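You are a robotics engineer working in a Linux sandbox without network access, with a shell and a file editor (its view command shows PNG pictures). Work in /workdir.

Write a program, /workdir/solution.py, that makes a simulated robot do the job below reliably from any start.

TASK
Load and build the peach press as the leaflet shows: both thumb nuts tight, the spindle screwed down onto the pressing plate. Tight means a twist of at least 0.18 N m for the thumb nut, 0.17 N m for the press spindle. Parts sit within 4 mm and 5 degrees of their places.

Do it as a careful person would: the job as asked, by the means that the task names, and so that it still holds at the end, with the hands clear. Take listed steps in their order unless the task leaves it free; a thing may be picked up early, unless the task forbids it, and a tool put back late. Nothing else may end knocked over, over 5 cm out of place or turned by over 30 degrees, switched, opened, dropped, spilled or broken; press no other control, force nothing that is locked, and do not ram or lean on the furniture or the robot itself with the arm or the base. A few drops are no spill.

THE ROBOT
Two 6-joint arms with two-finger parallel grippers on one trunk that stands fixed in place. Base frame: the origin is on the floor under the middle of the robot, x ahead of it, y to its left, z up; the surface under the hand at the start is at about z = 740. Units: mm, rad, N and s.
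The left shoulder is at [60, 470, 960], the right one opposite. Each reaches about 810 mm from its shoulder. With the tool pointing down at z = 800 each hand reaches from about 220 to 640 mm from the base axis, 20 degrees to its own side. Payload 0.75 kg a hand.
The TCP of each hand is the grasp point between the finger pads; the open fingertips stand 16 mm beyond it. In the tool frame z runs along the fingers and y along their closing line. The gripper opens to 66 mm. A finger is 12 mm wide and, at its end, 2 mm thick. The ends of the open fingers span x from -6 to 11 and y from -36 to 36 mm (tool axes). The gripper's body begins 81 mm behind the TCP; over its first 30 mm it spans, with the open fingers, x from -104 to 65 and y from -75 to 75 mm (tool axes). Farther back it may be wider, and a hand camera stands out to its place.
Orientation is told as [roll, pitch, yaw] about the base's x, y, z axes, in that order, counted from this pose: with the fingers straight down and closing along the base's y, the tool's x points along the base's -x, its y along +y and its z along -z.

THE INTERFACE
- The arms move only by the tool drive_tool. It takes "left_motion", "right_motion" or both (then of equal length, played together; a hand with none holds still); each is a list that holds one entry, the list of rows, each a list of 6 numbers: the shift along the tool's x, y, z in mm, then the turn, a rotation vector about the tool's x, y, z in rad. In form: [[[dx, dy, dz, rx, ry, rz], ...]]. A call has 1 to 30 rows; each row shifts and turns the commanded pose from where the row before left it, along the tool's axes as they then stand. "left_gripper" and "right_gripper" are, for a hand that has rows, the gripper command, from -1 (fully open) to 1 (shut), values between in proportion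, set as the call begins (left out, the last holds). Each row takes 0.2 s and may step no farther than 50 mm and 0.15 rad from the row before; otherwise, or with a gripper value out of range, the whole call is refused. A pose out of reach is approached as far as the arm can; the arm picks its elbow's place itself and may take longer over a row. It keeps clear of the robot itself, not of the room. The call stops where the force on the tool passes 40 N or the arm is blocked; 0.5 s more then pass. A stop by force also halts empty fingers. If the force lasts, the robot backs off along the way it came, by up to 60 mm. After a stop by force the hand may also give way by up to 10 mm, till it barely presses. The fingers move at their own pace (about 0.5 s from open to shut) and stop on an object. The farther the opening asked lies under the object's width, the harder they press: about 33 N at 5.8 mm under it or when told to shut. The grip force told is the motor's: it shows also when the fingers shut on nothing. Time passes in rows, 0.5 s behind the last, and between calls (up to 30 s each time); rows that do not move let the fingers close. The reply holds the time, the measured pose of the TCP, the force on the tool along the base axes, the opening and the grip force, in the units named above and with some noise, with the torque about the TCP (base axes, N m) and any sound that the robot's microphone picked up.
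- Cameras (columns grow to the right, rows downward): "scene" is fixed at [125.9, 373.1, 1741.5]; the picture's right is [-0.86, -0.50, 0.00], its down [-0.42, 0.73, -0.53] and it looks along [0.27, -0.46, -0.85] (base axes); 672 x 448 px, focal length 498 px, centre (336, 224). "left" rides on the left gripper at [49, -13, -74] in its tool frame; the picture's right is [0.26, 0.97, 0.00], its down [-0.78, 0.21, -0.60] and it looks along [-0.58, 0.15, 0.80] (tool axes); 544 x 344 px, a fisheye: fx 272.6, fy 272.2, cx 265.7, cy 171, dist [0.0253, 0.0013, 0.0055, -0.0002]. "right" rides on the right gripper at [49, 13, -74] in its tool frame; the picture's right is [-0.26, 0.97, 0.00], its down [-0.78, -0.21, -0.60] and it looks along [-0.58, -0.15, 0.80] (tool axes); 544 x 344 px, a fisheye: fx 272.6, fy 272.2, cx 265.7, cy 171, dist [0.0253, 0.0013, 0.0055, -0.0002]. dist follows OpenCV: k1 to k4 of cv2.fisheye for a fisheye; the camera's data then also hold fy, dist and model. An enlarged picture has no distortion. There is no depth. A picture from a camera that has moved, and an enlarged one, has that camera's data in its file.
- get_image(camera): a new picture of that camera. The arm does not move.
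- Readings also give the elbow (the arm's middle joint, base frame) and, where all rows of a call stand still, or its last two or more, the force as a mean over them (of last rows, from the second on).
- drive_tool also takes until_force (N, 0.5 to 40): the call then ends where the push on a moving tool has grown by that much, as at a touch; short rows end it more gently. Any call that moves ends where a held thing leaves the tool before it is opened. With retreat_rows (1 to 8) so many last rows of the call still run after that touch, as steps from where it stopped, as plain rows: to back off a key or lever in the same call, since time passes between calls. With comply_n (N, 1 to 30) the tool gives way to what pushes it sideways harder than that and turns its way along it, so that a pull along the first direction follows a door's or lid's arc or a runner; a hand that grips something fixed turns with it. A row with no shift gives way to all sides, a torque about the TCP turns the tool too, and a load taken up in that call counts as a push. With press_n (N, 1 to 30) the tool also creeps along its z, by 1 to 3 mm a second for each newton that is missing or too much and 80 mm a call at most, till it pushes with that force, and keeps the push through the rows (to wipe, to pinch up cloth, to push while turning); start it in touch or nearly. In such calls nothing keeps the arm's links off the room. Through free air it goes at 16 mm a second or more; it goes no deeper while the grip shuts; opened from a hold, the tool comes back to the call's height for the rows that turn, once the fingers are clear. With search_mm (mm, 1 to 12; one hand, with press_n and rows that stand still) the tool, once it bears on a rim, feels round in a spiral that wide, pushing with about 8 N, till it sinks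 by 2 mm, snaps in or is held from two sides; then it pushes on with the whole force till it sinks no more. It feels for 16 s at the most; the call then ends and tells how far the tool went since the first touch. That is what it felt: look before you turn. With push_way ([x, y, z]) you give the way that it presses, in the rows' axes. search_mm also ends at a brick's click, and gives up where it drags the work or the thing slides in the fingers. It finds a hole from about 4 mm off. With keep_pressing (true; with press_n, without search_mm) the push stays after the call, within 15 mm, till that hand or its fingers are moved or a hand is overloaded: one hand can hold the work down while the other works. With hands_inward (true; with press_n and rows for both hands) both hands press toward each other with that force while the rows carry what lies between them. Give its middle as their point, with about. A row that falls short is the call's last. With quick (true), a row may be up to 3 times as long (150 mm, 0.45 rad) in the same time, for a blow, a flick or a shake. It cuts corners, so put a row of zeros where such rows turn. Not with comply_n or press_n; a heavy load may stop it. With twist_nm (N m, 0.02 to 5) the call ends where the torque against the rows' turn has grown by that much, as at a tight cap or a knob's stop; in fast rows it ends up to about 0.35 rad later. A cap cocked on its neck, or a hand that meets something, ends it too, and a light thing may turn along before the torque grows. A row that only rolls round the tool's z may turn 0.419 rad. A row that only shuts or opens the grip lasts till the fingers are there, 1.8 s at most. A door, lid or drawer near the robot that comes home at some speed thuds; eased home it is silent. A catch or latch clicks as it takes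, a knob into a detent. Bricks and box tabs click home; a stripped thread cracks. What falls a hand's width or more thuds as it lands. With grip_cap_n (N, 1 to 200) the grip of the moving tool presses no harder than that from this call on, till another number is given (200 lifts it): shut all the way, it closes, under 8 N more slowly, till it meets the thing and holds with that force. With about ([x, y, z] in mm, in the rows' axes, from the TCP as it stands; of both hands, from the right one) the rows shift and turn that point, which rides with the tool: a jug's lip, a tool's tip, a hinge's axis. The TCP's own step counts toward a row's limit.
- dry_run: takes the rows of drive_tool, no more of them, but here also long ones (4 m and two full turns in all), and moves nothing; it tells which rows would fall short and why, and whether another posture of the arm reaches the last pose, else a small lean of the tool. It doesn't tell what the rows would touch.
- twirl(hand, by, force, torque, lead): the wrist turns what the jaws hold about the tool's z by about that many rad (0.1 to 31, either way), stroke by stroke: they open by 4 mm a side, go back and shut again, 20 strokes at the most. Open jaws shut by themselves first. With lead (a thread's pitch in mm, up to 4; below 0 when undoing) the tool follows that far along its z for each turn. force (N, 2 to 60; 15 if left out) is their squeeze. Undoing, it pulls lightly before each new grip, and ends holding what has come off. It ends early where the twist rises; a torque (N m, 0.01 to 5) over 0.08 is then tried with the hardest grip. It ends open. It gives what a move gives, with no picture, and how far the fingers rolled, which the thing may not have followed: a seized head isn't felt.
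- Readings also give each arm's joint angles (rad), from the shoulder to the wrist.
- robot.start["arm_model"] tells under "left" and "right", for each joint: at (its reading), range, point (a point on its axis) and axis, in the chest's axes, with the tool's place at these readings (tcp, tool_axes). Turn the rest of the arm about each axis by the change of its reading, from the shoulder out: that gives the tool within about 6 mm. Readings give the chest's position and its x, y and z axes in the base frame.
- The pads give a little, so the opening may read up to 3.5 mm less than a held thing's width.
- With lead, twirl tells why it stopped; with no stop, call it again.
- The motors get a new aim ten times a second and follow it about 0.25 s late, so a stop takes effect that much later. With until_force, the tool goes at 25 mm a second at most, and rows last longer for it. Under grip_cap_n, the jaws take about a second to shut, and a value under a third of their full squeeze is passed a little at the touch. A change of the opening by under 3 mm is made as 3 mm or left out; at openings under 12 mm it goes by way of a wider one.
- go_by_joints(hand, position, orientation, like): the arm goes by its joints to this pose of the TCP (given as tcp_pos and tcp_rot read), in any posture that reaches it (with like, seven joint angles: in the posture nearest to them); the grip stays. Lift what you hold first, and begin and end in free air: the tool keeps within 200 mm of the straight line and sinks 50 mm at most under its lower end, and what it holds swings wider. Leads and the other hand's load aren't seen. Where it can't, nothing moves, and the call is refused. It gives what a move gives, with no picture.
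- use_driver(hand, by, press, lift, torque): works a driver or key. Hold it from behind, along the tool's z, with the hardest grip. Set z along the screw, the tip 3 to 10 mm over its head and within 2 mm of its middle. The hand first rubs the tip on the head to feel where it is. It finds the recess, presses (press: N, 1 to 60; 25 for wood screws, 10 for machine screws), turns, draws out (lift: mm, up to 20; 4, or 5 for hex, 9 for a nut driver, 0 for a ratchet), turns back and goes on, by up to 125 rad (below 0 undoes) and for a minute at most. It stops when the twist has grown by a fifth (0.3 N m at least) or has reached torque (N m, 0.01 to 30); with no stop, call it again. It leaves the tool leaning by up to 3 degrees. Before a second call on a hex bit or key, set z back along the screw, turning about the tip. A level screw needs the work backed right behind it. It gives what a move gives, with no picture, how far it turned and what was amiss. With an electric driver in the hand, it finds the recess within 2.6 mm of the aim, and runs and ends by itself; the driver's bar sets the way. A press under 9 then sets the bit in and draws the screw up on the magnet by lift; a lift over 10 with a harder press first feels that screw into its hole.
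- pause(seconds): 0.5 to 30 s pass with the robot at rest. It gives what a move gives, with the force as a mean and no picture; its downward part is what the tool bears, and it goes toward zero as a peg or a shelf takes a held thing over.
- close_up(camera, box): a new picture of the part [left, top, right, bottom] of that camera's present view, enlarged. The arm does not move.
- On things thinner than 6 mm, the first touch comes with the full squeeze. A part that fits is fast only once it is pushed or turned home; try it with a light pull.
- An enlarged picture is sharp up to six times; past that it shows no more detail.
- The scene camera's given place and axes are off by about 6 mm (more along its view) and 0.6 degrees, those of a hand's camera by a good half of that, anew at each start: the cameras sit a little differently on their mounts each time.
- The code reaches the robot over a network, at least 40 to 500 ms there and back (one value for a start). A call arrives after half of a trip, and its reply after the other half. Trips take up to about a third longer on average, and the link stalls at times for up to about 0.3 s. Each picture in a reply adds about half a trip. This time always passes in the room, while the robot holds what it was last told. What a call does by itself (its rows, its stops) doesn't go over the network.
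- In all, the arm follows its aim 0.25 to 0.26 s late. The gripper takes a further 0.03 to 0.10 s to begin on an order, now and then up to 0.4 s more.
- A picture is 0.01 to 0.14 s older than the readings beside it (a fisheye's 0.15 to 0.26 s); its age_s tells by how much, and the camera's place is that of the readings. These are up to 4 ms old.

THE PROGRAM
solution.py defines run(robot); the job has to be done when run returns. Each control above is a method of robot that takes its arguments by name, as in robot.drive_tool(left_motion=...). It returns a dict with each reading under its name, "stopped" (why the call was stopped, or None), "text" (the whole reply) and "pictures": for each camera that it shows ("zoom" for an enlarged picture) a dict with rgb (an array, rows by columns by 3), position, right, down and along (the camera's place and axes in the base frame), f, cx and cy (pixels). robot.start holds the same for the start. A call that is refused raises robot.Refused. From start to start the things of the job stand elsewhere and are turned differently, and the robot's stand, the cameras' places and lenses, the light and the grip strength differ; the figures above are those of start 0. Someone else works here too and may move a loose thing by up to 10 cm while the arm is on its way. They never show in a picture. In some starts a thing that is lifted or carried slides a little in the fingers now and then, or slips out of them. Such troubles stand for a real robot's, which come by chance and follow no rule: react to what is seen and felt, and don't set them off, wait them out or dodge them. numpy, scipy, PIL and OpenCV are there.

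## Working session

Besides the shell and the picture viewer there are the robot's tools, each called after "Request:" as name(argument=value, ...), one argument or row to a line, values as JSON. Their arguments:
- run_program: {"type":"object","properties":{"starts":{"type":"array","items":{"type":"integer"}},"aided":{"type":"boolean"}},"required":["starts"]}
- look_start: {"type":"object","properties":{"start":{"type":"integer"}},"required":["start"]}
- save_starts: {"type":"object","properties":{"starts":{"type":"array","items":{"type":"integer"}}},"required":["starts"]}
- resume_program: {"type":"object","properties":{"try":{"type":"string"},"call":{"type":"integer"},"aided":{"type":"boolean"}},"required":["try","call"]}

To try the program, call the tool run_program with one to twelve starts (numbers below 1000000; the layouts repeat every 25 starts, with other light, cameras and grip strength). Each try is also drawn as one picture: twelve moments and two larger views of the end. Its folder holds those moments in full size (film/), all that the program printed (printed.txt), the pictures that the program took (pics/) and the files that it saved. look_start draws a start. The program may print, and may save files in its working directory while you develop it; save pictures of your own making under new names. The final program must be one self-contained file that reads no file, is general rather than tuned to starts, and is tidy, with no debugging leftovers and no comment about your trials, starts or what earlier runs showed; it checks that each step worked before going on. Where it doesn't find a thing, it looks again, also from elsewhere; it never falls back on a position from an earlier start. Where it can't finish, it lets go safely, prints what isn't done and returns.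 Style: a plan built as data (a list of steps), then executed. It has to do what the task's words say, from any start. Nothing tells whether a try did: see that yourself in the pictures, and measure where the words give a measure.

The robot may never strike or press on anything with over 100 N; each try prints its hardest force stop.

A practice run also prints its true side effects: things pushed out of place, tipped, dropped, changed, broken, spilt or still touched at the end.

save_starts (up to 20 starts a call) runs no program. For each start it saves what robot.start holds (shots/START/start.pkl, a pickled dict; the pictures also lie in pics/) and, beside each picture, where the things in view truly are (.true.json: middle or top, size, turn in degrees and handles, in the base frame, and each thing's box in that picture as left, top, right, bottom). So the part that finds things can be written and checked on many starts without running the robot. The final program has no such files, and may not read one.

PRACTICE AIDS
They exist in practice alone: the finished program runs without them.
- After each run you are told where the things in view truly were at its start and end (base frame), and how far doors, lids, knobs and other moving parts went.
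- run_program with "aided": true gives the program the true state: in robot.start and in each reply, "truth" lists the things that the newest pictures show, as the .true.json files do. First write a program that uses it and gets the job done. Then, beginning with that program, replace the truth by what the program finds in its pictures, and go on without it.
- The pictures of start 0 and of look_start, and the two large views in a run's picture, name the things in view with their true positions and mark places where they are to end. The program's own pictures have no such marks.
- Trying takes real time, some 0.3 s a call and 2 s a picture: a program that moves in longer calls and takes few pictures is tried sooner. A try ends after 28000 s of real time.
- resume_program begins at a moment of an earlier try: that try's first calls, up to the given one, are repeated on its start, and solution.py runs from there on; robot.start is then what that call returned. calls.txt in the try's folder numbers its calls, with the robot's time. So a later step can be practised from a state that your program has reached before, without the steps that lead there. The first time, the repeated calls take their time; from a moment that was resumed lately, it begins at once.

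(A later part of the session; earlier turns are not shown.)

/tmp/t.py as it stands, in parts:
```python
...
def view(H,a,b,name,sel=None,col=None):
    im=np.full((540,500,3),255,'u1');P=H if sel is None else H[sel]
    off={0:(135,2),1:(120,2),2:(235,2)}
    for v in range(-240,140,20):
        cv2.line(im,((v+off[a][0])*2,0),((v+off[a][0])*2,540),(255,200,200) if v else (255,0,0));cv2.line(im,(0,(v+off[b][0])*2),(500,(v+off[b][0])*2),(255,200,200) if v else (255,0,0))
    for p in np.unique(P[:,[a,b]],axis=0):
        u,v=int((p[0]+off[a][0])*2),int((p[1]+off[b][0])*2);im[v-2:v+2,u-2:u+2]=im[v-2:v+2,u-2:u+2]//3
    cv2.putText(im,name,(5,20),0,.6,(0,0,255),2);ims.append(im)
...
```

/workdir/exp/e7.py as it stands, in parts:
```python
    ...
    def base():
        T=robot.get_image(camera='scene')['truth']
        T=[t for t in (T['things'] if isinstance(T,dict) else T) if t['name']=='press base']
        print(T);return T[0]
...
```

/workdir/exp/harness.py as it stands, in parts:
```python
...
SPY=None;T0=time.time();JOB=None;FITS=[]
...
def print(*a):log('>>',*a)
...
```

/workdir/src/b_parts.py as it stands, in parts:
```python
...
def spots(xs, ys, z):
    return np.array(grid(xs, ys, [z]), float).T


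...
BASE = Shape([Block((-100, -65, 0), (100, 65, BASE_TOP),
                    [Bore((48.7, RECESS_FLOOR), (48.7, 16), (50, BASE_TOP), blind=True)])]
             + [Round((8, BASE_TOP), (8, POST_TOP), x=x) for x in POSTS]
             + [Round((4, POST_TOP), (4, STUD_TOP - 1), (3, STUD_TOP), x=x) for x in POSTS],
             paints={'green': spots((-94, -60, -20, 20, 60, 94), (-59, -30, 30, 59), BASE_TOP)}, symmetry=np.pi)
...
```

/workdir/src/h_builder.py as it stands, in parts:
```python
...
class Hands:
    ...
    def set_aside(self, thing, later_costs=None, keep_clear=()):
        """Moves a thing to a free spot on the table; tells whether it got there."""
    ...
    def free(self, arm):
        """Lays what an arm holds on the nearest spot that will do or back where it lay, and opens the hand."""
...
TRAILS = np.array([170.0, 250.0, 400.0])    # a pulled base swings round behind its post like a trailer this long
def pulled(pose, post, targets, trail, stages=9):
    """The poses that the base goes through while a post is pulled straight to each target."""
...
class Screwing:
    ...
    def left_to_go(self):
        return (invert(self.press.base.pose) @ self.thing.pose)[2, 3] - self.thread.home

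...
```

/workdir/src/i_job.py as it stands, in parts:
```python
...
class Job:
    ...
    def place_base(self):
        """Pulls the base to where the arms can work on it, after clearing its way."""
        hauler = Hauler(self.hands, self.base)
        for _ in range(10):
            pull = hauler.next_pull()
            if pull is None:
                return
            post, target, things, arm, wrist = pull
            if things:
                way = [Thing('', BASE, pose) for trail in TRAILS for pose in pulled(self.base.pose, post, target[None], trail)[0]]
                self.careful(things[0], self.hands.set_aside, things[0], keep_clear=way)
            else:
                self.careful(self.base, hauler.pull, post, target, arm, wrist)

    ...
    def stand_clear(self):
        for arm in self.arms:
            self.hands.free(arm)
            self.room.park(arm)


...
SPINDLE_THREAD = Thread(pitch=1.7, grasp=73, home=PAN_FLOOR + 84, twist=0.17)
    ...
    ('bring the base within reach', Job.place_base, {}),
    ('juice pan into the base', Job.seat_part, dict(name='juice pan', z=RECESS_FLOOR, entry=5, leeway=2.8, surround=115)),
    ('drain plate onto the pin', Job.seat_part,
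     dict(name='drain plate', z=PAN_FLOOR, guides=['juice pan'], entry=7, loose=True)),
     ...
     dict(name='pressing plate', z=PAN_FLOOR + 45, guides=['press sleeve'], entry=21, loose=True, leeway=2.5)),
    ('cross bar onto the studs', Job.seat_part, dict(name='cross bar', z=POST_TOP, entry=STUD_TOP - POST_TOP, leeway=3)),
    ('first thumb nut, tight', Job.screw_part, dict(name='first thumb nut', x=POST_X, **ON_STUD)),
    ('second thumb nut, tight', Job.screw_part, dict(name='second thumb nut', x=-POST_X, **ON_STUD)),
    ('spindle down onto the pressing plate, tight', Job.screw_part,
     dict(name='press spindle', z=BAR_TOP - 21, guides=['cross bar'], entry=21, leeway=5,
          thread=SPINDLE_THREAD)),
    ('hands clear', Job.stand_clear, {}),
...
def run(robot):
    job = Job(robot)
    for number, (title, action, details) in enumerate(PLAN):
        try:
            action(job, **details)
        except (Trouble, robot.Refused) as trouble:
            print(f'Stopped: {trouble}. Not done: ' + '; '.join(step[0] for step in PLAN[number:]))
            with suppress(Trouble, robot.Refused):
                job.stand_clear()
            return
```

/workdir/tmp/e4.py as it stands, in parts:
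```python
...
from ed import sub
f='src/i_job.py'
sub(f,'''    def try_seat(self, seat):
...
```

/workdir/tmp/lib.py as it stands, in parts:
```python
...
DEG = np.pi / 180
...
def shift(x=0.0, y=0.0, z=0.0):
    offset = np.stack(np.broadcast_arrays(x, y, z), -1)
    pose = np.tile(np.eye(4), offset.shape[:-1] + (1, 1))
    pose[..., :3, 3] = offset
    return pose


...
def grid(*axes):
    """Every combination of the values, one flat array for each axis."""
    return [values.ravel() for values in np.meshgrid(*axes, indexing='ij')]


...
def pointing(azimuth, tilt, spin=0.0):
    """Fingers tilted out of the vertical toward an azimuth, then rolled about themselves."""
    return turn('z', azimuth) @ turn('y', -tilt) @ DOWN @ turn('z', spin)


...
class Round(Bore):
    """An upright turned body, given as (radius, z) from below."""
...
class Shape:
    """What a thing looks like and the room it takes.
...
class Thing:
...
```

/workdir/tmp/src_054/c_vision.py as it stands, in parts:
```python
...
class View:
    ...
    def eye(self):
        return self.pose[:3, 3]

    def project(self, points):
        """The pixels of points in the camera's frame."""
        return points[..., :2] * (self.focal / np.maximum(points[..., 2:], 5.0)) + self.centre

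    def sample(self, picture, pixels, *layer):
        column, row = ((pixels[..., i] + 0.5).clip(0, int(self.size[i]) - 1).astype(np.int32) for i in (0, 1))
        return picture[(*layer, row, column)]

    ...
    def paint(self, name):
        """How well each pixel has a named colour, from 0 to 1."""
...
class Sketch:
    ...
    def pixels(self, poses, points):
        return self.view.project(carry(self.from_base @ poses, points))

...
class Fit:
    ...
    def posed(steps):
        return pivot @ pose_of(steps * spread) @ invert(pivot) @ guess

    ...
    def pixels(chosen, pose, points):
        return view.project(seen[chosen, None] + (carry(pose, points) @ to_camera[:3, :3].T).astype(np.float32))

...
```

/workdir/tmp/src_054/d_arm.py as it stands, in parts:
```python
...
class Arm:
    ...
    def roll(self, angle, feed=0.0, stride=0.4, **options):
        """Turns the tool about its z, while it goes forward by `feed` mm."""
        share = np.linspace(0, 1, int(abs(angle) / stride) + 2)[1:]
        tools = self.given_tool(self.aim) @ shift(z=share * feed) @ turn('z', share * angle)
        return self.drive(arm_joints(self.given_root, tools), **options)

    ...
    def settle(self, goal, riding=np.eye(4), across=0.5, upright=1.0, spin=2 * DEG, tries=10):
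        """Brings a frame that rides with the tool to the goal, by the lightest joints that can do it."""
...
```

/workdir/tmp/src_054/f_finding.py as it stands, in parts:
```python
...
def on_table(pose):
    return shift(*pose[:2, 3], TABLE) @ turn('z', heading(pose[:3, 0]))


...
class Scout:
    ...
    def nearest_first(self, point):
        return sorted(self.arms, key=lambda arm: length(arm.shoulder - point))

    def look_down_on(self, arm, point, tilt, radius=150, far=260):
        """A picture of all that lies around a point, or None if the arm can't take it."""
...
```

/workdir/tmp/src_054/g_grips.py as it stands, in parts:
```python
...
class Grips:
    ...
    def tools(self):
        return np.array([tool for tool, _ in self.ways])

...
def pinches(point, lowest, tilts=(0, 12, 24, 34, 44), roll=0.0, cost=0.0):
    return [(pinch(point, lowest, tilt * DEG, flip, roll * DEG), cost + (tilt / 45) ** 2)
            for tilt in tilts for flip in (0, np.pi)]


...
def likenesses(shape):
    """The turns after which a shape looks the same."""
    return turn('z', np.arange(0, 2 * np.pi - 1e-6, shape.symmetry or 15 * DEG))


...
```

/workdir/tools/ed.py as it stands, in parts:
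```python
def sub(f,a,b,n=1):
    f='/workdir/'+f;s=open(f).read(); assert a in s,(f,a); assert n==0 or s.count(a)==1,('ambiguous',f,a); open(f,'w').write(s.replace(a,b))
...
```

```bash
cd /workdir && p(){ echo "--- $1 $2"; sed -n "$(($2-2)),$(($2+2))p" src/$1.py; }; p b_parts 32; p c_vision 196; p d_arm 6; p d_arm 107; p e_room 46; p f_finding 105; p f_finding 135; p g_grips 62; p g_grips 65; for n in 90 199 328 417 457 576; do p h_builder $n; done; grep -n "force" src/d_arm.py exp/harness.py; cat tools/ed.py
```

```text
--- b_parts 32
                rests=[shift(z=PEDESTAL), shift()])
SLEEVE = Shape([Round((32.5, 0), (32.5, 65.6), bores=[Bore((29.5, 0), (29.5, 64.3), (31, 66))])], falls=(90,))
PRESSER = Shape([Round((28.1, 0), (28.1, 5.2), (26.7, 6.8)), Round((11, 6.8), (11, 34.1)), Round((8.8, 34.1), (8.8, 37))],
                paints={'brown': around(20, 6.8), 'grey': around(4, 37, 4)},
                rests=[shift(z=PEDESTAL), shift()], falls=(120, 180))
--- c_vision 196
    if len(sketch.edges) < 16:
        return Fit(guess)
    slope = (sketch.pixels(posed(1e-3 * np.eye(6)), sketch.edges[:, 0]) - sketch.pixels(guess, sketch.edges[:, 0])) / 1e-3
    effect = np.einsum('inu,jnu->ij', slope, slope) / len(sketch.edges)
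    blur = np.sqrt(np.trace(effect) / 3)
--- d_arm 6
OPEN = 66.0
FRICTION_BAND = np.array([0.15, 1.1, 0.35, 0.2, 0.2, 0.28]) * DEG
FINE_JOINTS = np.array([[0, 0, 0, 1, 1, 1], [1, 0, 0, 1, 1, 1], [0, 0, 1, 1, 1, 1], [1, 0, 1, 1, 1, 1], [1, 1, 1, 1, 1, 1]])
ERROR_SIZES = np.array([np.array([1.2, 0.4, 0.4, 3.0, 1.6, 2.0]) * DEG,
                        [5.0, 2.0, 1.0, 0.4 * DEG, 0.4 * DEG, 0.0],
--- d_arm 107
        rolling = length(steps[:, 3:5]) < 1e-5
        sizes = np.maximum(length(steps[:, :3]) / 48, length(steps[:, 3:]) / np.where(rolling, 0.41, 0.145))
        return np.vstack([np.linspace(start, end, int(size) + 2)[1:] for start, end, size in zip(aims, aims[1:], sizes)])

    def drive(self, aims, **options):
--- e_room 46

    def resting_places(self, thing, low, high, raised):
        """The places in a rectangle where a thing could lie: on the table beside the other parts, or on top of things."""
        places, others = patch(thing.shape, low, high, TABLE), self.others(thing)
        margin = 0.3 * min(thing.shape.radius, 30)
--- f_finding 105
        if thing.merit > 0.52 or thing.shape not in GRIPS:
            return True
        views = (self.look_down_on(self.nearest_first(thing.middle)[0], thing.middle, tilt, thing.shape.radius + 40, 330)
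                 for tilt in (0, 30 * DEG))
        merits = []
--- f_finding 135
                seen = carry(invert(view.pose), lines)
                free = view.sample(view.free, view.project(seen)) & (seen[..., 2] > 30)
                wood, shown = wood + (free * view.sample(view.paint('wood'), view.project(seen))).sum(1, float), shown + free.sum(1)
            return lines[np.argmax(np.minimum.accumulate((wood > 0.35 * shown)[::-1])[::-1] & (shown > 0)), 0]

--- g_grips 62
    PRESSER: Grips(pinches((0, 0, 28), 20), width=22, opening=40, release=32),
    BAR: Grips([way for x in (0, 25, -25, 50, -50) for roll in (0, 14, -14)
                for way in pinches((x, 0, 9), 6 if roll else 3, (0, 15, 30, 42), roll, (x / 25) ** 2 + 2 * abs(roll) / 14)],
               width=30, opening=44, release=42),
    NUT: Grips(pinches((0, 0, 11), 3), width=30, opening=46, release=40, sight=(0, 48)),
--- g_grips 65
               width=30, opening=44, release=42),
    NUT: Grips(pinches((0, 0, 11), 3), width=30, opening=46, release=40, sight=(0, 48)),
    SPINDLE: Grips([(shift(z=69) @ pointing(0, tilt * DEG, flip) @ shift(-2 * (tilt > 0), 0, -back), (tilt + 12 * back) / 100)
                    for back in (4, 10) for tilt in (0, 30, 45, 60, 75, 90, 105, 120) for flip in (0, np.pi)],
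                   width=48, opening=60, release=58, sight=(20, 60)),
--- h_builder 90
            ways = np.isfinite(first_costs[side]) | (later[side] < later.min() + 1.5)
            if ways.any():
                tools = spots[:, None, None] @ likenesses(thing.shape)[::1 if thing.shape.symmetry else 2, None] @ grips.tools[ways]
                rough[:, side, ways] = reach_costs(arm, tools, 25).min(1)
        detours = length(spots[:, :3, 3] - thing.middle) / 250
--- h_builder 199
            other.pose = pose
            if freed and np.isfinite(self.pick_costs(other)).any() and not np.isfinite(self.pick_costs(thing)).any():
                self.set_aside(other, keep_clear=[*keep_clear, Thing('', Shape([Round((70, 0), (70, 30))]), on_table(thing.pose))])
                return False
        return self.rake(thing)
--- h_builder 328
        for height in np.linspace(first, drop, int((first - drop) / 6) + 2)[1:]:
            for _ in range(2):
                arm.settle(shift(z=height) @ goal, arm.in_hand, 0.9 * slack, 0.8 if height == drop else 2, 2 * spin, tries=3)
                reached = (arm.tool() @ arm.in_hand - goal)[2, 3]
                if reached < height + (1.5 if height == drop else 3):
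--- h_builder 417
                fetch, screwed = length(thing.middle[:2] - shoulders), thing.shape is NUT
                put = far[..., :2, :].max(-2) + 110 if screwed else far[..., 2, :]
                direct = (np.maximum(np.maximum(put, fetch * (fetch > 690)) - 610, 0) / 110) ** 2 + 9 * (put > 675) + 9 * (fetch > 720)
                cost = cost + np.minimum(direct.min(-1), 2.5)
        corners = carry(poses, spots((-100, 100), (-65, 65), 0))
--- h_builder 457
        stages = pulled(start, post, target[None] + 10 * way, TRAILS[1], 4)[0]
        places = carry(stages, np.array([[post, 0, PULL_HEIGHT - 8]]))[:, 0]
        turns = pointing(*grid(np.arange(0, 360, 10) * DEG, np.array([34, 42, 52]) * DEG, [0, np.pi])) @ shift(-2, 0, -2)
        square = np.abs(turns[:, :2, 1] @ way)
        costs = np.tile(np.where(square > 0.78, 40 * (1 - square), np.inf), (len(self.arms), 1))
--- h_builder 576
        arm.straight(shift(z=-1) @ arm.tool())
        feed = self.thread.pitch * (self.last - start) / (2 * np.pi)
        seated = not arm.roll(self.last - start, feed, 0.4 if self.left_to_go() > 1.5 * feed + 1 else 0.14, twist_nm=0.12)
        arm.grip(self.opening)
        self.thing.pose = shift(z=-self.thread.pitch * (arm.joints[5] - start) / (2 * np.pi)) @ self.thing.pose
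src/d_arm.py:43:        self.force = np.array(reply[self.side + '_ft_force'])
exp/harness.py:17:                with open('trace.txt','a') as ff:builtins.print(s.n,f'{s.t:.0f}',sd[0],'<'.join(nm[:3]),len(a[sd+'_motion'][0]) if sd+'_motion' in a else 'J',np.round(r[sd+'_tcp_pos'],1).tolist(),np.round(np.array(r[sd+'_joint angles'])[[0,1,3,4,5,6]],2).tolist(),'F',np.round(r[sd+'_ft_force']).astype(int).tolist(),'o',r[sd+'_opening'],'STOP' if r.get('stopped') else '',file=ff)
exp/harness.py:48:    if VERBOSE:log('    settle',ok,SPY.n-n,now[:3,3]-goal[:3,3],step_of(now@invert(goal))[3:]/DEG,'F',self.force)
exp/harness.py:58:    if opening==0:log('  grip',self.side,self.opening,SPY.last[self.side+'_grasp_force'],'tilt',round((np.pi-lean(self.tool()))/DEG),'q',np.round(self.joints,2).tolist())
exp/harness.py:69:    if sys._getframe(1).f_code.co_name=='pull':log('    pull',ok,self.tool()[:3,3],goal[:3,3],'F',self.force,self.opening)
exp/harness.py:86:    watch('before',WATCH);t=_stroke(self);log('  stroke',t,'left',round(self.left_to_go(),1),self.arm.force);watch('after',WATCH);return t
exp/harness.py:101:        for k,v in(('_tcp_pos',[400,0,1000]),('_tcp_rot',[0,0,0]),('_opening',66),('_ft_force',[0]*3),('_ft_torque',[0]*3),('_joint angles',[0]*7)):st.setdefault(a['side']+k,v)
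def sub(f,a,b,n=1):
    f='/workdir/'+f;s=open(f).read(); assert a in s,(f,a); assert n==0 or s.count(a)==1,('ambiguous',f,a); open(f,'w').write(s.replace(a,b))
def cut(f,a,b,new):
    f='/workdir/'+f;s=open(f).read();i=s.index(a);j=s.index(b,i) if b else len(s);open(f,'w').write(s[:i]+new+s[j:])
```

```bash
cd /workdir && sed -n 1,30p src/a_geometry.py; grep -n "#" src/*.py | grep -v "# -----" | cut -c1-190
```

```text
"""Builds the peach press with two arms, guided by the hand cameras.

Units are mm, rad and N. A pose is a 4x4 matrix; most functions also take stacks of them.
"""
from contextlib import contextmanager, suppress
from dataclasses import dataclass, field, replace
from functools import cached_property
from itertools import product

import cv2
import numpy as np
from scipy.optimize import least_squares
from scipy.spatial.transform import Rotation

TABLE = 740.0
DEG = np.pi / 180


class Trouble(Exception):
    """A step did not go as planned."""


class OutOfReach(Trouble):
    """The press stands where the arms can't work on it."""


class Stuck(Trouble):
    """A part on its thread does not go where it should."""


src/a_geometry.py:118:# The ranges in use keep off the joints' stops, the stretched elbow and the straight wrist.
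src/b_parts.py:19:STUD = Shape([Round((4, -7.5), (4, 3.5), (3, 4.5))])     # as it stands out of the bar, from where a nut first rests
src/b_parts.py:55:# The leaflet faces the robot to within 40 degrees.
src/b_shapes.py:255:#SHAPES
src/c_colours.py:1:# The ranges of redness, blueness and brightness, counted from those of the table.
src/c_colours.py:11:SHINY = ('brass', 'peach')    # these may be washed out by a highlight
src/c_vision.py:5:#COLOURS
src/d_arm.py:34:        # How far the aim lies from the joints when their friction bears nothing.
src/e_room.py:4:# Cuts through a finger along the tool's z: (z, least x, greatest x, thickness).
src/f_finding.py:42:        self.mirages = []   # where a shape seemed to be, but was not on a closer look
src/g_grips.py:5:LINE_OF_SIGHT = unit(np.array([-49.0, 0, 74]))    # from the camera to the pads, in the tool's axes
src/g_grips.py:23:    drop: float = 0.8       # from how high the thing is let go
src/g_grips.py:24:    overhang: float = 0.0   # how much higher on the bare table, for the fingertips to stay off it
src/g_grips.py:25:    sight: tuple = (0, 60)  # from how many degrees off its axis the hand's camera measures it well
src/g_grips.py:69:# A thing that has fallen over is taken up by one of these, for the other hand to take it from there.
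src/h_builder.py:6:SPARE = 0.09    # of each joint's range, for a thing that lies in the fingers otherwise than planned
src/h_builder.py:12:    grasp: float    # the height of the grasp point over the foot of the turned thing
src/h_builder.py:13:    home: float     # the height of that foot over the table when it has run down
src/h_builder.py:14:    twist: float    # the torque that counts as tight
src/h_builder.py:23:    guides: tuple = ()      # the seated parts with which it has to be lined up on its way down
src/h_builder.py:24:    entry: float = 0.0      # how far above the seat the part can first touch something
src/h_builder.py:25:    loose: bool = False     # its guides have play, and are drawn to the middle with it
src/h_builder.py:26:    leeway: float = 2.2     # how far aside it may seem to be; more where its place centres it
src/h_builder.py:27:    surround: float = 75.0  # how far around it the press has to be looked at, to be seen past the held part
src/h_builder.py:28:    peg: Shape = None       # what the part goes onto, if that has to be measured by itself
src/h_builder.py:30:    match: float = 0.5      # how clearly it has to be seen in the fingers
src/h_builder.py:387:TRAILS = np.array([170.0, 250.0, 400.0])    # a pulled base swings round behind its post like a trailer this long
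```

```bash
cd /workdir && cp -r src tmp/src_055 && cat > tmp/e1.py <<'E'
import sys;sys.path.insert(0,'tools')
from ed import sub
sub('src/b_parts.py',"PRESSER = Shape([Round((28.1, 0), (28.1, 5.2), (26.7, 6.8)), Round((11, 6.8), (11, 34.1)), Round((8.8, 34.1), (8.8, 37))],",
"PRESSER = Shape([Round((28.1, 0), (28.1, 5.2), (26.7, 6.8)), Round((11, 6.8), (11, 34.1)),\n                 Round((8.8, 34.1), (8.8, 37))],")
sub('src/c_vision.py',"    slope = (sketch.pixels(posed(1e-3 * np.eye(6)), sketch.edges[:, 0]) - sketch.pixels(guess, sketch.edges[:, 0])) / 1e-3\n",
"    marks = sketch.edges[:, 0]\n    slope = (sketch.pixels(posed(1e-3 * np.eye(6)), marks) - sketch.pixels(guess, marks)) / 1e-3\n")
sub('src/d_arm.py',"[1, 0, 1, 1, 1, 1], [1, 1, 1, 1, 1, 1]])","[1, 0, 1, 1, 1, 1],\n                        [1, 1, 1, 1, 1, 1]])")
sub('src/d_arm.py',"        return np.vstack([np.linspace(start, end, int(size) + 2)[1:] for start, end, size in zip(aims, aims[1:], sizes)])",
"        return np.vstack([np.linspace(start, end, int(size) + 2)[1:]\n                          for start, end, size in zip(aims, aims[1:], sizes)])")
sub('src/d_arm.py',"        self.force = np.array(reply[self.side + '_ft_force'])\n","")
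sub('src/e_room.py','"""The places in a rectangle where a thing could lie: on the table beside the other parts, or on top of things."""','"""The places in a rectangle where a thing could lie: on the table beside the others, or on top of them."""')
sub('src/f_finding.py',"        views = (self.look_down_on(self.nearest_first(thing.middle)[0], thing.middle, tilt, thing.shape.radius + 40, 330)\n                 for tilt in (0, 30 * DEG))",
"        arm = self.nearest_first(thing.middle)[0]\n        views = (self.look_down_on(arm, thing.middle, tilt, thing.shape.radius + 40, 330) for tilt in (0, 30 * DEG))")
sub('src/f_finding.py',"                wood, shown = wood + (free * view.sample(view.paint('wood'), view.project(seen))).sum(1, float), shown + free.sum(1)\n",
"                wood = wood + (free * view.sample(view.paint('wood'), view.project(seen))).sum(1, float)\n                shown = shown + free.sum(1)\n")
sub('src/g_grips.py',"                for way in pinches((x, 0, 9), 6 if roll else 3, (0, 15, 30, 42), roll, (x / 25) ** 2 + 2 * abs(roll) / 14)],",
"                for way in pinches((x, 0, 9), 6 if roll else 3, (0, 15, 30, 42), roll, (x / 25) ** 2 + abs(roll) / 7)],")
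sub('src/g_grips.py',"@ shift(-2 * (tilt > 0), 0, -back), (tilt + 12 * back) / 100)","@ shift(-2 * (tilt > 0), 0, -back),\n                     (tilt + 12 * back) / 100)")
sub('src/h_builder.py',"                tools = spots[:, None, None] @ likenesses(thing.shape)[::1 if thing.shape.symmetry else 2, None] @ grips.tools[ways]\n",
"                turns = likenesses(thing.shape)[::1 if thing.shape.symmetry else 2, None]\n                tools = spots[:, None, None] @ turns @ grips.tools[ways]\n")
sub('src/h_builder.py',"                self.set_aside(other, keep_clear=[*keep_clear, Thing('', Shape([Round((70, 0), (70, 30))]), on_table(thing.pose))])\n",
"                elbow_room = Thing('', Shape([Round((70, 0), (70, 30))]), on_table(thing.pose))\n                self.set_aside(other, keep_clear=[*keep_clear, elbow_room])\n")
sub('src/h_builder.py',"                arm.settle(shift(z=height) @ goal, arm.in_hand, 0.9 * slack, 0.8 if height == drop else 2, 2 * spin, tries=3)\n",
"                upright = 0.8 if height == drop else 2\n                arm.settle(shift(z=height) @ goal, arm.in_hand, 0.9 * slack, upright, 2 * spin, tries=3)\n")
sub('src/h_builder.py',"                direct = (np.maximum(np.maximum(put, fetch * (fetch > 690)) - 610, 0) / 110) ** 2 + 9 * (put > 675) + 9 * (fetch > 720)\n",
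"                stretch = np.maximum(np.maximum(put, fetch * (fetch > 690)) - 610, 0)\n                direct = (stretch / 110) ** 2 + 9 * (put > 675) + 9 * (fetch > 720)\n")
sub('src/h_builder.py',"        turns = pointing(*grid(np.arange(0, 360, 10) * DEG, np.array([34, 42, 52]) * DEG, [0, np.pi])) @ shift(-2, 0, -2)\n",
"        turns = pointing(*grid(np.radians(range(0, 360, 10)), np.radians([34, 42, 52]), [0, np.pi])) @ shift(-2, 0, -2)\n")
sub('src/h_builder.py',"        seated = not arm.roll(self.last - start, feed, 0.4 if self.left_to_go() > 1.5 * feed + 1 else 0.14, twist_nm=0.12)\n",
"        pace = 0.4 if self.left_to_go() > 1.5 * feed + 1 else 0.14\n        seated = not arm.roll(self.last - start, feed, pace, twist_nm=0.12)\n")
sub('src/i_job.py',"                way = [Thing('', BASE, pose) for trail in TRAILS for pose in pulled(self.base.pose, post, target[None], trail)[0]]\n",
"                way = [Thing('', BASE, pose) for trail in TRAILS\n                       for pose in pulled(self.base.pose, post, target[None], trail)[0]]\n")
sub('src/i_job.py',"    ('juice pan into the base', Job.seat_part, dict(name='juice pan'","    ('juice pan into the base', Job.seat_part,\n     dict(name='juice pan'")
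sub('src/i_job.py',"    ('cross bar onto the studs', Job.seat_part, dict(","    ('cross bar onto the studs', Job.seat_part,\n     dict(")
sub('src/i_job.py',"entry=21, leeway=5,\n          thread=SPINDLE_THREAD)),","entry=21, leeway=5, thread=SPINDLE_THREAD)),")
sub('src/i_job.py',"""                job.stand_clear()
            return
""","""                job.stand_clear()
            return
        print(f'Done: {title}')
""")
E
python tmp/e1.py; awk 'length>120 {print FILENAME": "FNR": "length}' src/*.py; sed -n 185,215p src/c_vision.py; sed -n 80,95p src/h_builder.py; sed -n 96,116p src/f_finding.py; cat exp/harness.py | sed -n 86,140p
```

```text
def fit_from(view, shape, guess, spread, others, pivot):
    """A random search over ever smaller steps, then a least-squares match of the edges."""
    random = np.random.default_rng(0)

    def posed(steps):
        return pivot @ pose_of(steps * spread) @ invert(pivot) @ guess

    sketch = Sketch(view, shape, guess, others)
    if len(sketch.edges) < 16:
        return Fit(guess)
    marks = sketch.edges[:, 0]
    slope = (sketch.pixels(posed(1e-3 * np.eye(6)), marks) - sketch.pixels(guess, marks)) / 1e-3
    effect = np.einsum('inu,jnu->ij', slope, slope) / len(sketch.edges)
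    blur = np.sqrt(np.trace(effect) / 3)
    steps = np.vstack([np.zeros(6), random.normal(size=(int(np.clip(300 * blur, 600, 5000)), 6))])
    while blur > 0.8:
        poses = posed(steps)
        merit = (sketch.edge_score(poses, 1.5 + 0.35 * blur, len(sketch.edges) // (60 if blur > 4 else 140) + 1)
                 + 0.7 * sketch.paint_score(poses) - 0.004 * (steps ** 2).sum(1))
        parents = steps[np.argsort(-merit)[:30]]
        if blur > 5:
            sketch = Sketch(view, shape, posed(parents[0]), others)
            if len(sketch.edges) < 16:
                return Fit(guess)
        blur *= 0.7
        scatter = np.linalg.cholesky(np.linalg.inv(effect / (0.3 * blur) ** 2 + 6 * np.eye(6)))
        steps = np.vstack([parents, np.repeat(parents, 18, 0) + random.normal(size=(540, 6)) @ scatter.T])
    step = steps[0]
    for reach in (3.5, 2.5, 2.0):
        sketch = Sketch(view, shape, posed(step), others)
        grips, spots = GRIPS[thing.shape], self.free_spots(thing, keep_clear)
        spots, later = spots[::len(spots) // 250 + 1], later_costs + grips.costs

        def total(put, take):
            return (first_costs + put).min((-1, -2)) + (later + take).min((-1, -2))

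        rough = np.full((len(spots), *first_costs.shape), np.inf)
        for side, arm in enumerate(self.arms):
            ways = np.isfinite(first_costs[side]) | (later[side] < later.min() + 1.5)
            if ways.any():
                turns = likenesses(thing.shape)[::1 if thing.shape.symmetry else 2, None]
                tools = spots[:, None, None] @ turns @ grips.tools[ways]
                rough[:, side, ways] = reach_costs(arm, tools, 25).min(1)
        detours = length(spots[:, :3, 3] - thing.middle) / 250
        choices = []
        for index in np.argsort(total(rough, rough) + detours)[:10 if np.isfinite(first_costs).any() else 0]:
                break
        if best is not None:
            thing.pose, thing.merit = best, best_merit
        return best is not None

    def confirm(self, thing):
        """Takes a closer look at a part that was not seen clearly; tells whether it is there."""
        if thing.merit > 0.52 or thing.shape not in GRIPS:
            return True
        arm = self.nearest_first(thing.middle)[0]
        views = (self.look_down_on(arm, thing.middle, tilt, thing.shape.radius + 40, 330) for tilt in (0, 30 * DEG))
        merits = []
        for view in filter(None, views):
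            seen = fit(view, thing.shape, thing.pose, doubt(thing.shape, 5), self.room.others(thing))
            merits.append(seen.near_merit)
            if seen.near_merit > 0.5:
                thing.pose, thing.seen_from = seen.pose, view.eye
                return True
        self.mirages += [(thing.shape, thing.middle)] * bool(merits)
        return not merits

    watch('before',WATCH);t=_stroke(self);log('  stroke',t,'left',round(self.left_to_go(),1),self.arm.force);watch('after',WATCH);return t
Screwing.stroke=stroke
_tighten=Screwing.tighten
def tighten(self):
    n=SPY.n;TW.clear();t=_tighten(self);log('  tighten',round(t,2),SPY.n-n,'left',round(self.left_to_go(),1),' '.join(f'{100*a:.0f}/{100*(b-TW[0][1]):.0f}' for a,b in TW));return t
TW=[];_twist=Arm.twist
def twist(self):
    t=_twist(self);TW.append((t,self.joints[5]));return t
Arm.twist=twist
Screwing.tighten=tighten
def state(job,i):
    return dict(i=i,n=SPY.n,arms=[{k:v for k,v in a.__dict__.items() if k not in('robot','held','grips')}|{'held':a.held and a.held.name} for a in job.arms],poses={k:t.pose for k,t in job.named.items()},seated={t.name:p for t,p in job.press.seated.items()},room=(job.room.front,job.room.right,job.room.floor))
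def restore(robot,S):
    st=dict(robot.r.start);st['pictures']={a['side']:a['lens'] for a in S['arms']}
    for a in S['arms']:
        for k,v in(('_tcp_pos',[400,0,1000]),('_tcp_rot',[0,0,0]),('_opening',66),('_ft_force',[0]*3),('_ft_torque',[0]*3),('_joint angles',[0]*7)):st.setdefault(a['side']+k,v)
    robot.start=st;job=Job(robot)
    for a,d in zip(job.arms,S['arms']):a.__dict__.update(d);a.held=d['held'] and job.named[d['held']]
    for k,p in S['poses'].items():job.named[k].pose=p
    for k,p in S['seated'].items():job.named[k].pose=job.base.pose@p;job.press.add(job.named[k])
    job.room.front,job.room.right,job.room.floor=S['room'];return job
def run(robot):
    global SPY,JOB
    SPY=Spy(robot);first=0
    if RESUME:
        S=pickle.load(open(f'/workdir/runs/{RESUME[0]}/state{RESUME[1]}.pkl','rb'));SPY.n=S['n'];job=restore(SPY,S);first=S['i']
    else:job=Job(SPY)
    JOB=job
    try:
        for i,(title,action,details) in list(enumerate(PLAN))[first:LAST]:
            log('==',i,title);action(job,**details);pickle.dump(state(job,i+1),open(f'state{i+1}.pkl','wb'))
            if i==0:
                pickle.dump(VIEWS,open('survey.pkl','wb'));log('found','; '.join(f'{k} {t.middle.round().astype(int).tolist()}' for k,t in job.named.items()),job.room.front,job.room.right)
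        log('== end')
        if EXTRA:exec(open(EXTRA).read(),dict(globals(),job=job,robot=SPY))
    except Exception as e:pickle.dump(state(job,-1),open('state99.pkl','wb'));log(''.join(l+'\n' for l in traceback.format_exc().split('\n') if 'File' in l or l[:1]!=' ')[-600:]);builtins.print('FAILED',i,repr(e)[:150])
    pickle.dump(FITS,open('fits.pkl','wb'));pickle.dump(VIEWS,open('survey.pkl','wb'))
```

```bash
cd /workdir && sed -n 215,235p src/c_vision.py; sed -n 1,30p exp/harness.py | cut -c1-260; grep -n "truth" exp/harness.py | cut -c1-200; cat tools/sum.sh
```

```text
        sketch = Sketch(view, shape, posed(step), others)
        if len(sketch.edges) < 16:
            return Fit(guess)
        misses = sketch.match(posed(step), reach)
        for _ in range(4):
            miss = misses(posed(step))
            slope = (misses(posed(step + 1e-3 * np.eye(6))) - miss) / 1e-3
            weighted = slope * 0.5 / (1 + (miss / 0.6) ** 2)
            step = step - np.linalg.solve(weighted @ slope.T + np.eye(6), weighted @ miss + step)
    pose = posed(step)
    return Fit(pose, sketch.edge_score(pose, 2.5), sketch.paint_score(pose), sketch.share)


def refit(view, shape, guess, near, wide, others=()):
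    """A fit from close by: within the `near` spread, or within the `wide` one if that is clearly better."""
    first = fit(view, shape, guess, near, others)
    if first.near_merit > 0.66:
        return first
    second = fit(view, shape, guess, wide, others)
    return second if second.near_merit > first.near_merit + 0.06 else first

# ---- development harness
import pickle,os,time,traceback,sys
np.set_printoptions(precision=1,suppress=True,linewidth=200)
exec(open('/workdir/exp/config.py').read())
class Spy:
    def __init__(s,r,n0=0): s.r=r;s.n=n0;s.start=r.start;s.Refused=r.Refused;s.truth=[];s.t=0;s.last=None
    def __getattr__(s,k):
        f=getattr(s.r,k)
        def g(**a):
            s.n+=1;r=f(**a);s.t=r.get('t',s.t);s.last=r
            sd=next((x for x in('left','right') if x+'_motion' in a or a.get('hand')==x),None)
            if sd and sd+'_tcp_pos' in r:
                fr=sys._getframe(1);nm=[]
                while fr and len(nm)<5:
                    if fr.f_code.co_name not in('drive','<genexpr>') and fr.f_code.co_name not in nm:nm.append(fr.f_code.co_name)
                    fr=fr.f_back
                with open('trace.txt','a') as ff:builtins.print(s.n,f'{s.t:.0f}',sd[0],'<'.join(nm[:3]),len(a[sd+'_motion'][0]) if sd+'_motion' in a else 'J',np.round(r[sd+'_tcp_pos'],1).tolist(),np.round(np.array(r[sd+'_joint angles'])[[0,1,3,4,5,6]],2).tolis
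            if k=='close_up':
                t=r.get('truth');s.truth=(t['things'] if isinstance(t,dict) else t) or []
            if r.get('stopped') or any('out of reach' in x for x in r) or k in('twirl',) or 'sound' in r['text'].lower() or 'heard' in r['text'].lower():
                log('!!',k,[l for l in r['text'].split('\n') if not l.startswith(('left_','right_','chest','t:','left joints','right joints'))])
            return r
        return g
SPY=None;T0=time.time();JOB=None;FITS=[]
import builtins
def log(*a):
    with open('log.txt','a') as f:builtins.print(f'[{SPY.n} {SPY.t:.0f}s {time.time()-T0:.0f}]',*a,file=f)
def print(*a):log('>>',*a)
def shape_name(sh): return next((k for k,v in globals().items() if k.isupper() and isinstance(v,Shape) and v.solids is sh.solids),'PRESS')
_fit=fit
6:    def __init__(s,r,n0=0): s.r=r;s.n=n0;s.start=r.start;s.Refused=r.Refused;s.truth=[];s.t=0;s.last=None
19:                t=r.get('truth');s.truth=(t['things'] if isinstance(t,dict) else t) or []
36:    tr=min(SPY.truth,key=lambda t:length(np.array(t['centre'])-m),default=None)
37:    log(f'  {who} {n} e{r.edges:.2f} p{r.paint:.2f} s{r.share:.2f} moved',d[:3],d[3:]/DEG,('truth '+str(m-tr['centre'])) if tr and length(m-tr['centre'])<30 else '')
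75:        t=SPY.get_image(camera='scene').get('truth');t=(t['things'] if isinstance(t,dict) else t) or []
76:    else:t=SPY.truth
#!/bin/bash
# sum.sh RUNPREFIX : prints, stops, tighten per start
cd /workdir
for d in runs/$1_*; do echo "== $d $(tail -1 $d/log.txt | cut -c1-100)"; grep -v "torque grew" $d/log.txt | grep ">>\|!!" | sed 's/ [0-9]*s [0-9]*\]/]/; s/>> //; s/drive_tool//; s/; the commanded pose is now the measured one//; s/thumb nut/nut/g' | cut -c1-${2:-110} | tr '\n' ' '; echo; done
```

```bash
cd /workdir && python - <<'E'
import sys;sys.path.insert(0,'tools')
from ed import sub
sub('exp/harness.py',"SPY=None;T0","Arm.force=property(lambda s:np.array(SPY.last.get(s.side+'_ft_force',[0,0,0])))\nSPY=None;T0")
E
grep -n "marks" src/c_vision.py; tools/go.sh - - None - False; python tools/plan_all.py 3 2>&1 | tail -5
```

```text
126:        self.spots = [(name, marks[shown(marks)]) for name, marks in shape.paints.items()]
142:        scores = [self.view.sample(self.view.paint(name), self.pixels(poses, marks)).mean(-1, float)
143:                  for name, marks in self.spots if len(marks)]
196:    marks = sketch.edges[:, 0]
197:    slope = (sketch.pixels(posed(1e-3 * np.eye(6)), marks) - sketch.pixels(guess, marks)) / 1e-3
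275:    for name, marks in shape.paints.items():
276:        reach = max(length(carry(rest, marks)).mean() for rest in rests) + 2 * spacing
294:            for name, marks in shape.paints.items():
295:                where = pixels(chosen, pose, marks)
3: base [ 375. -105.] awk 1.0 | drapla:aside(8.0) | divpla:aside(7.9) (9s)
```

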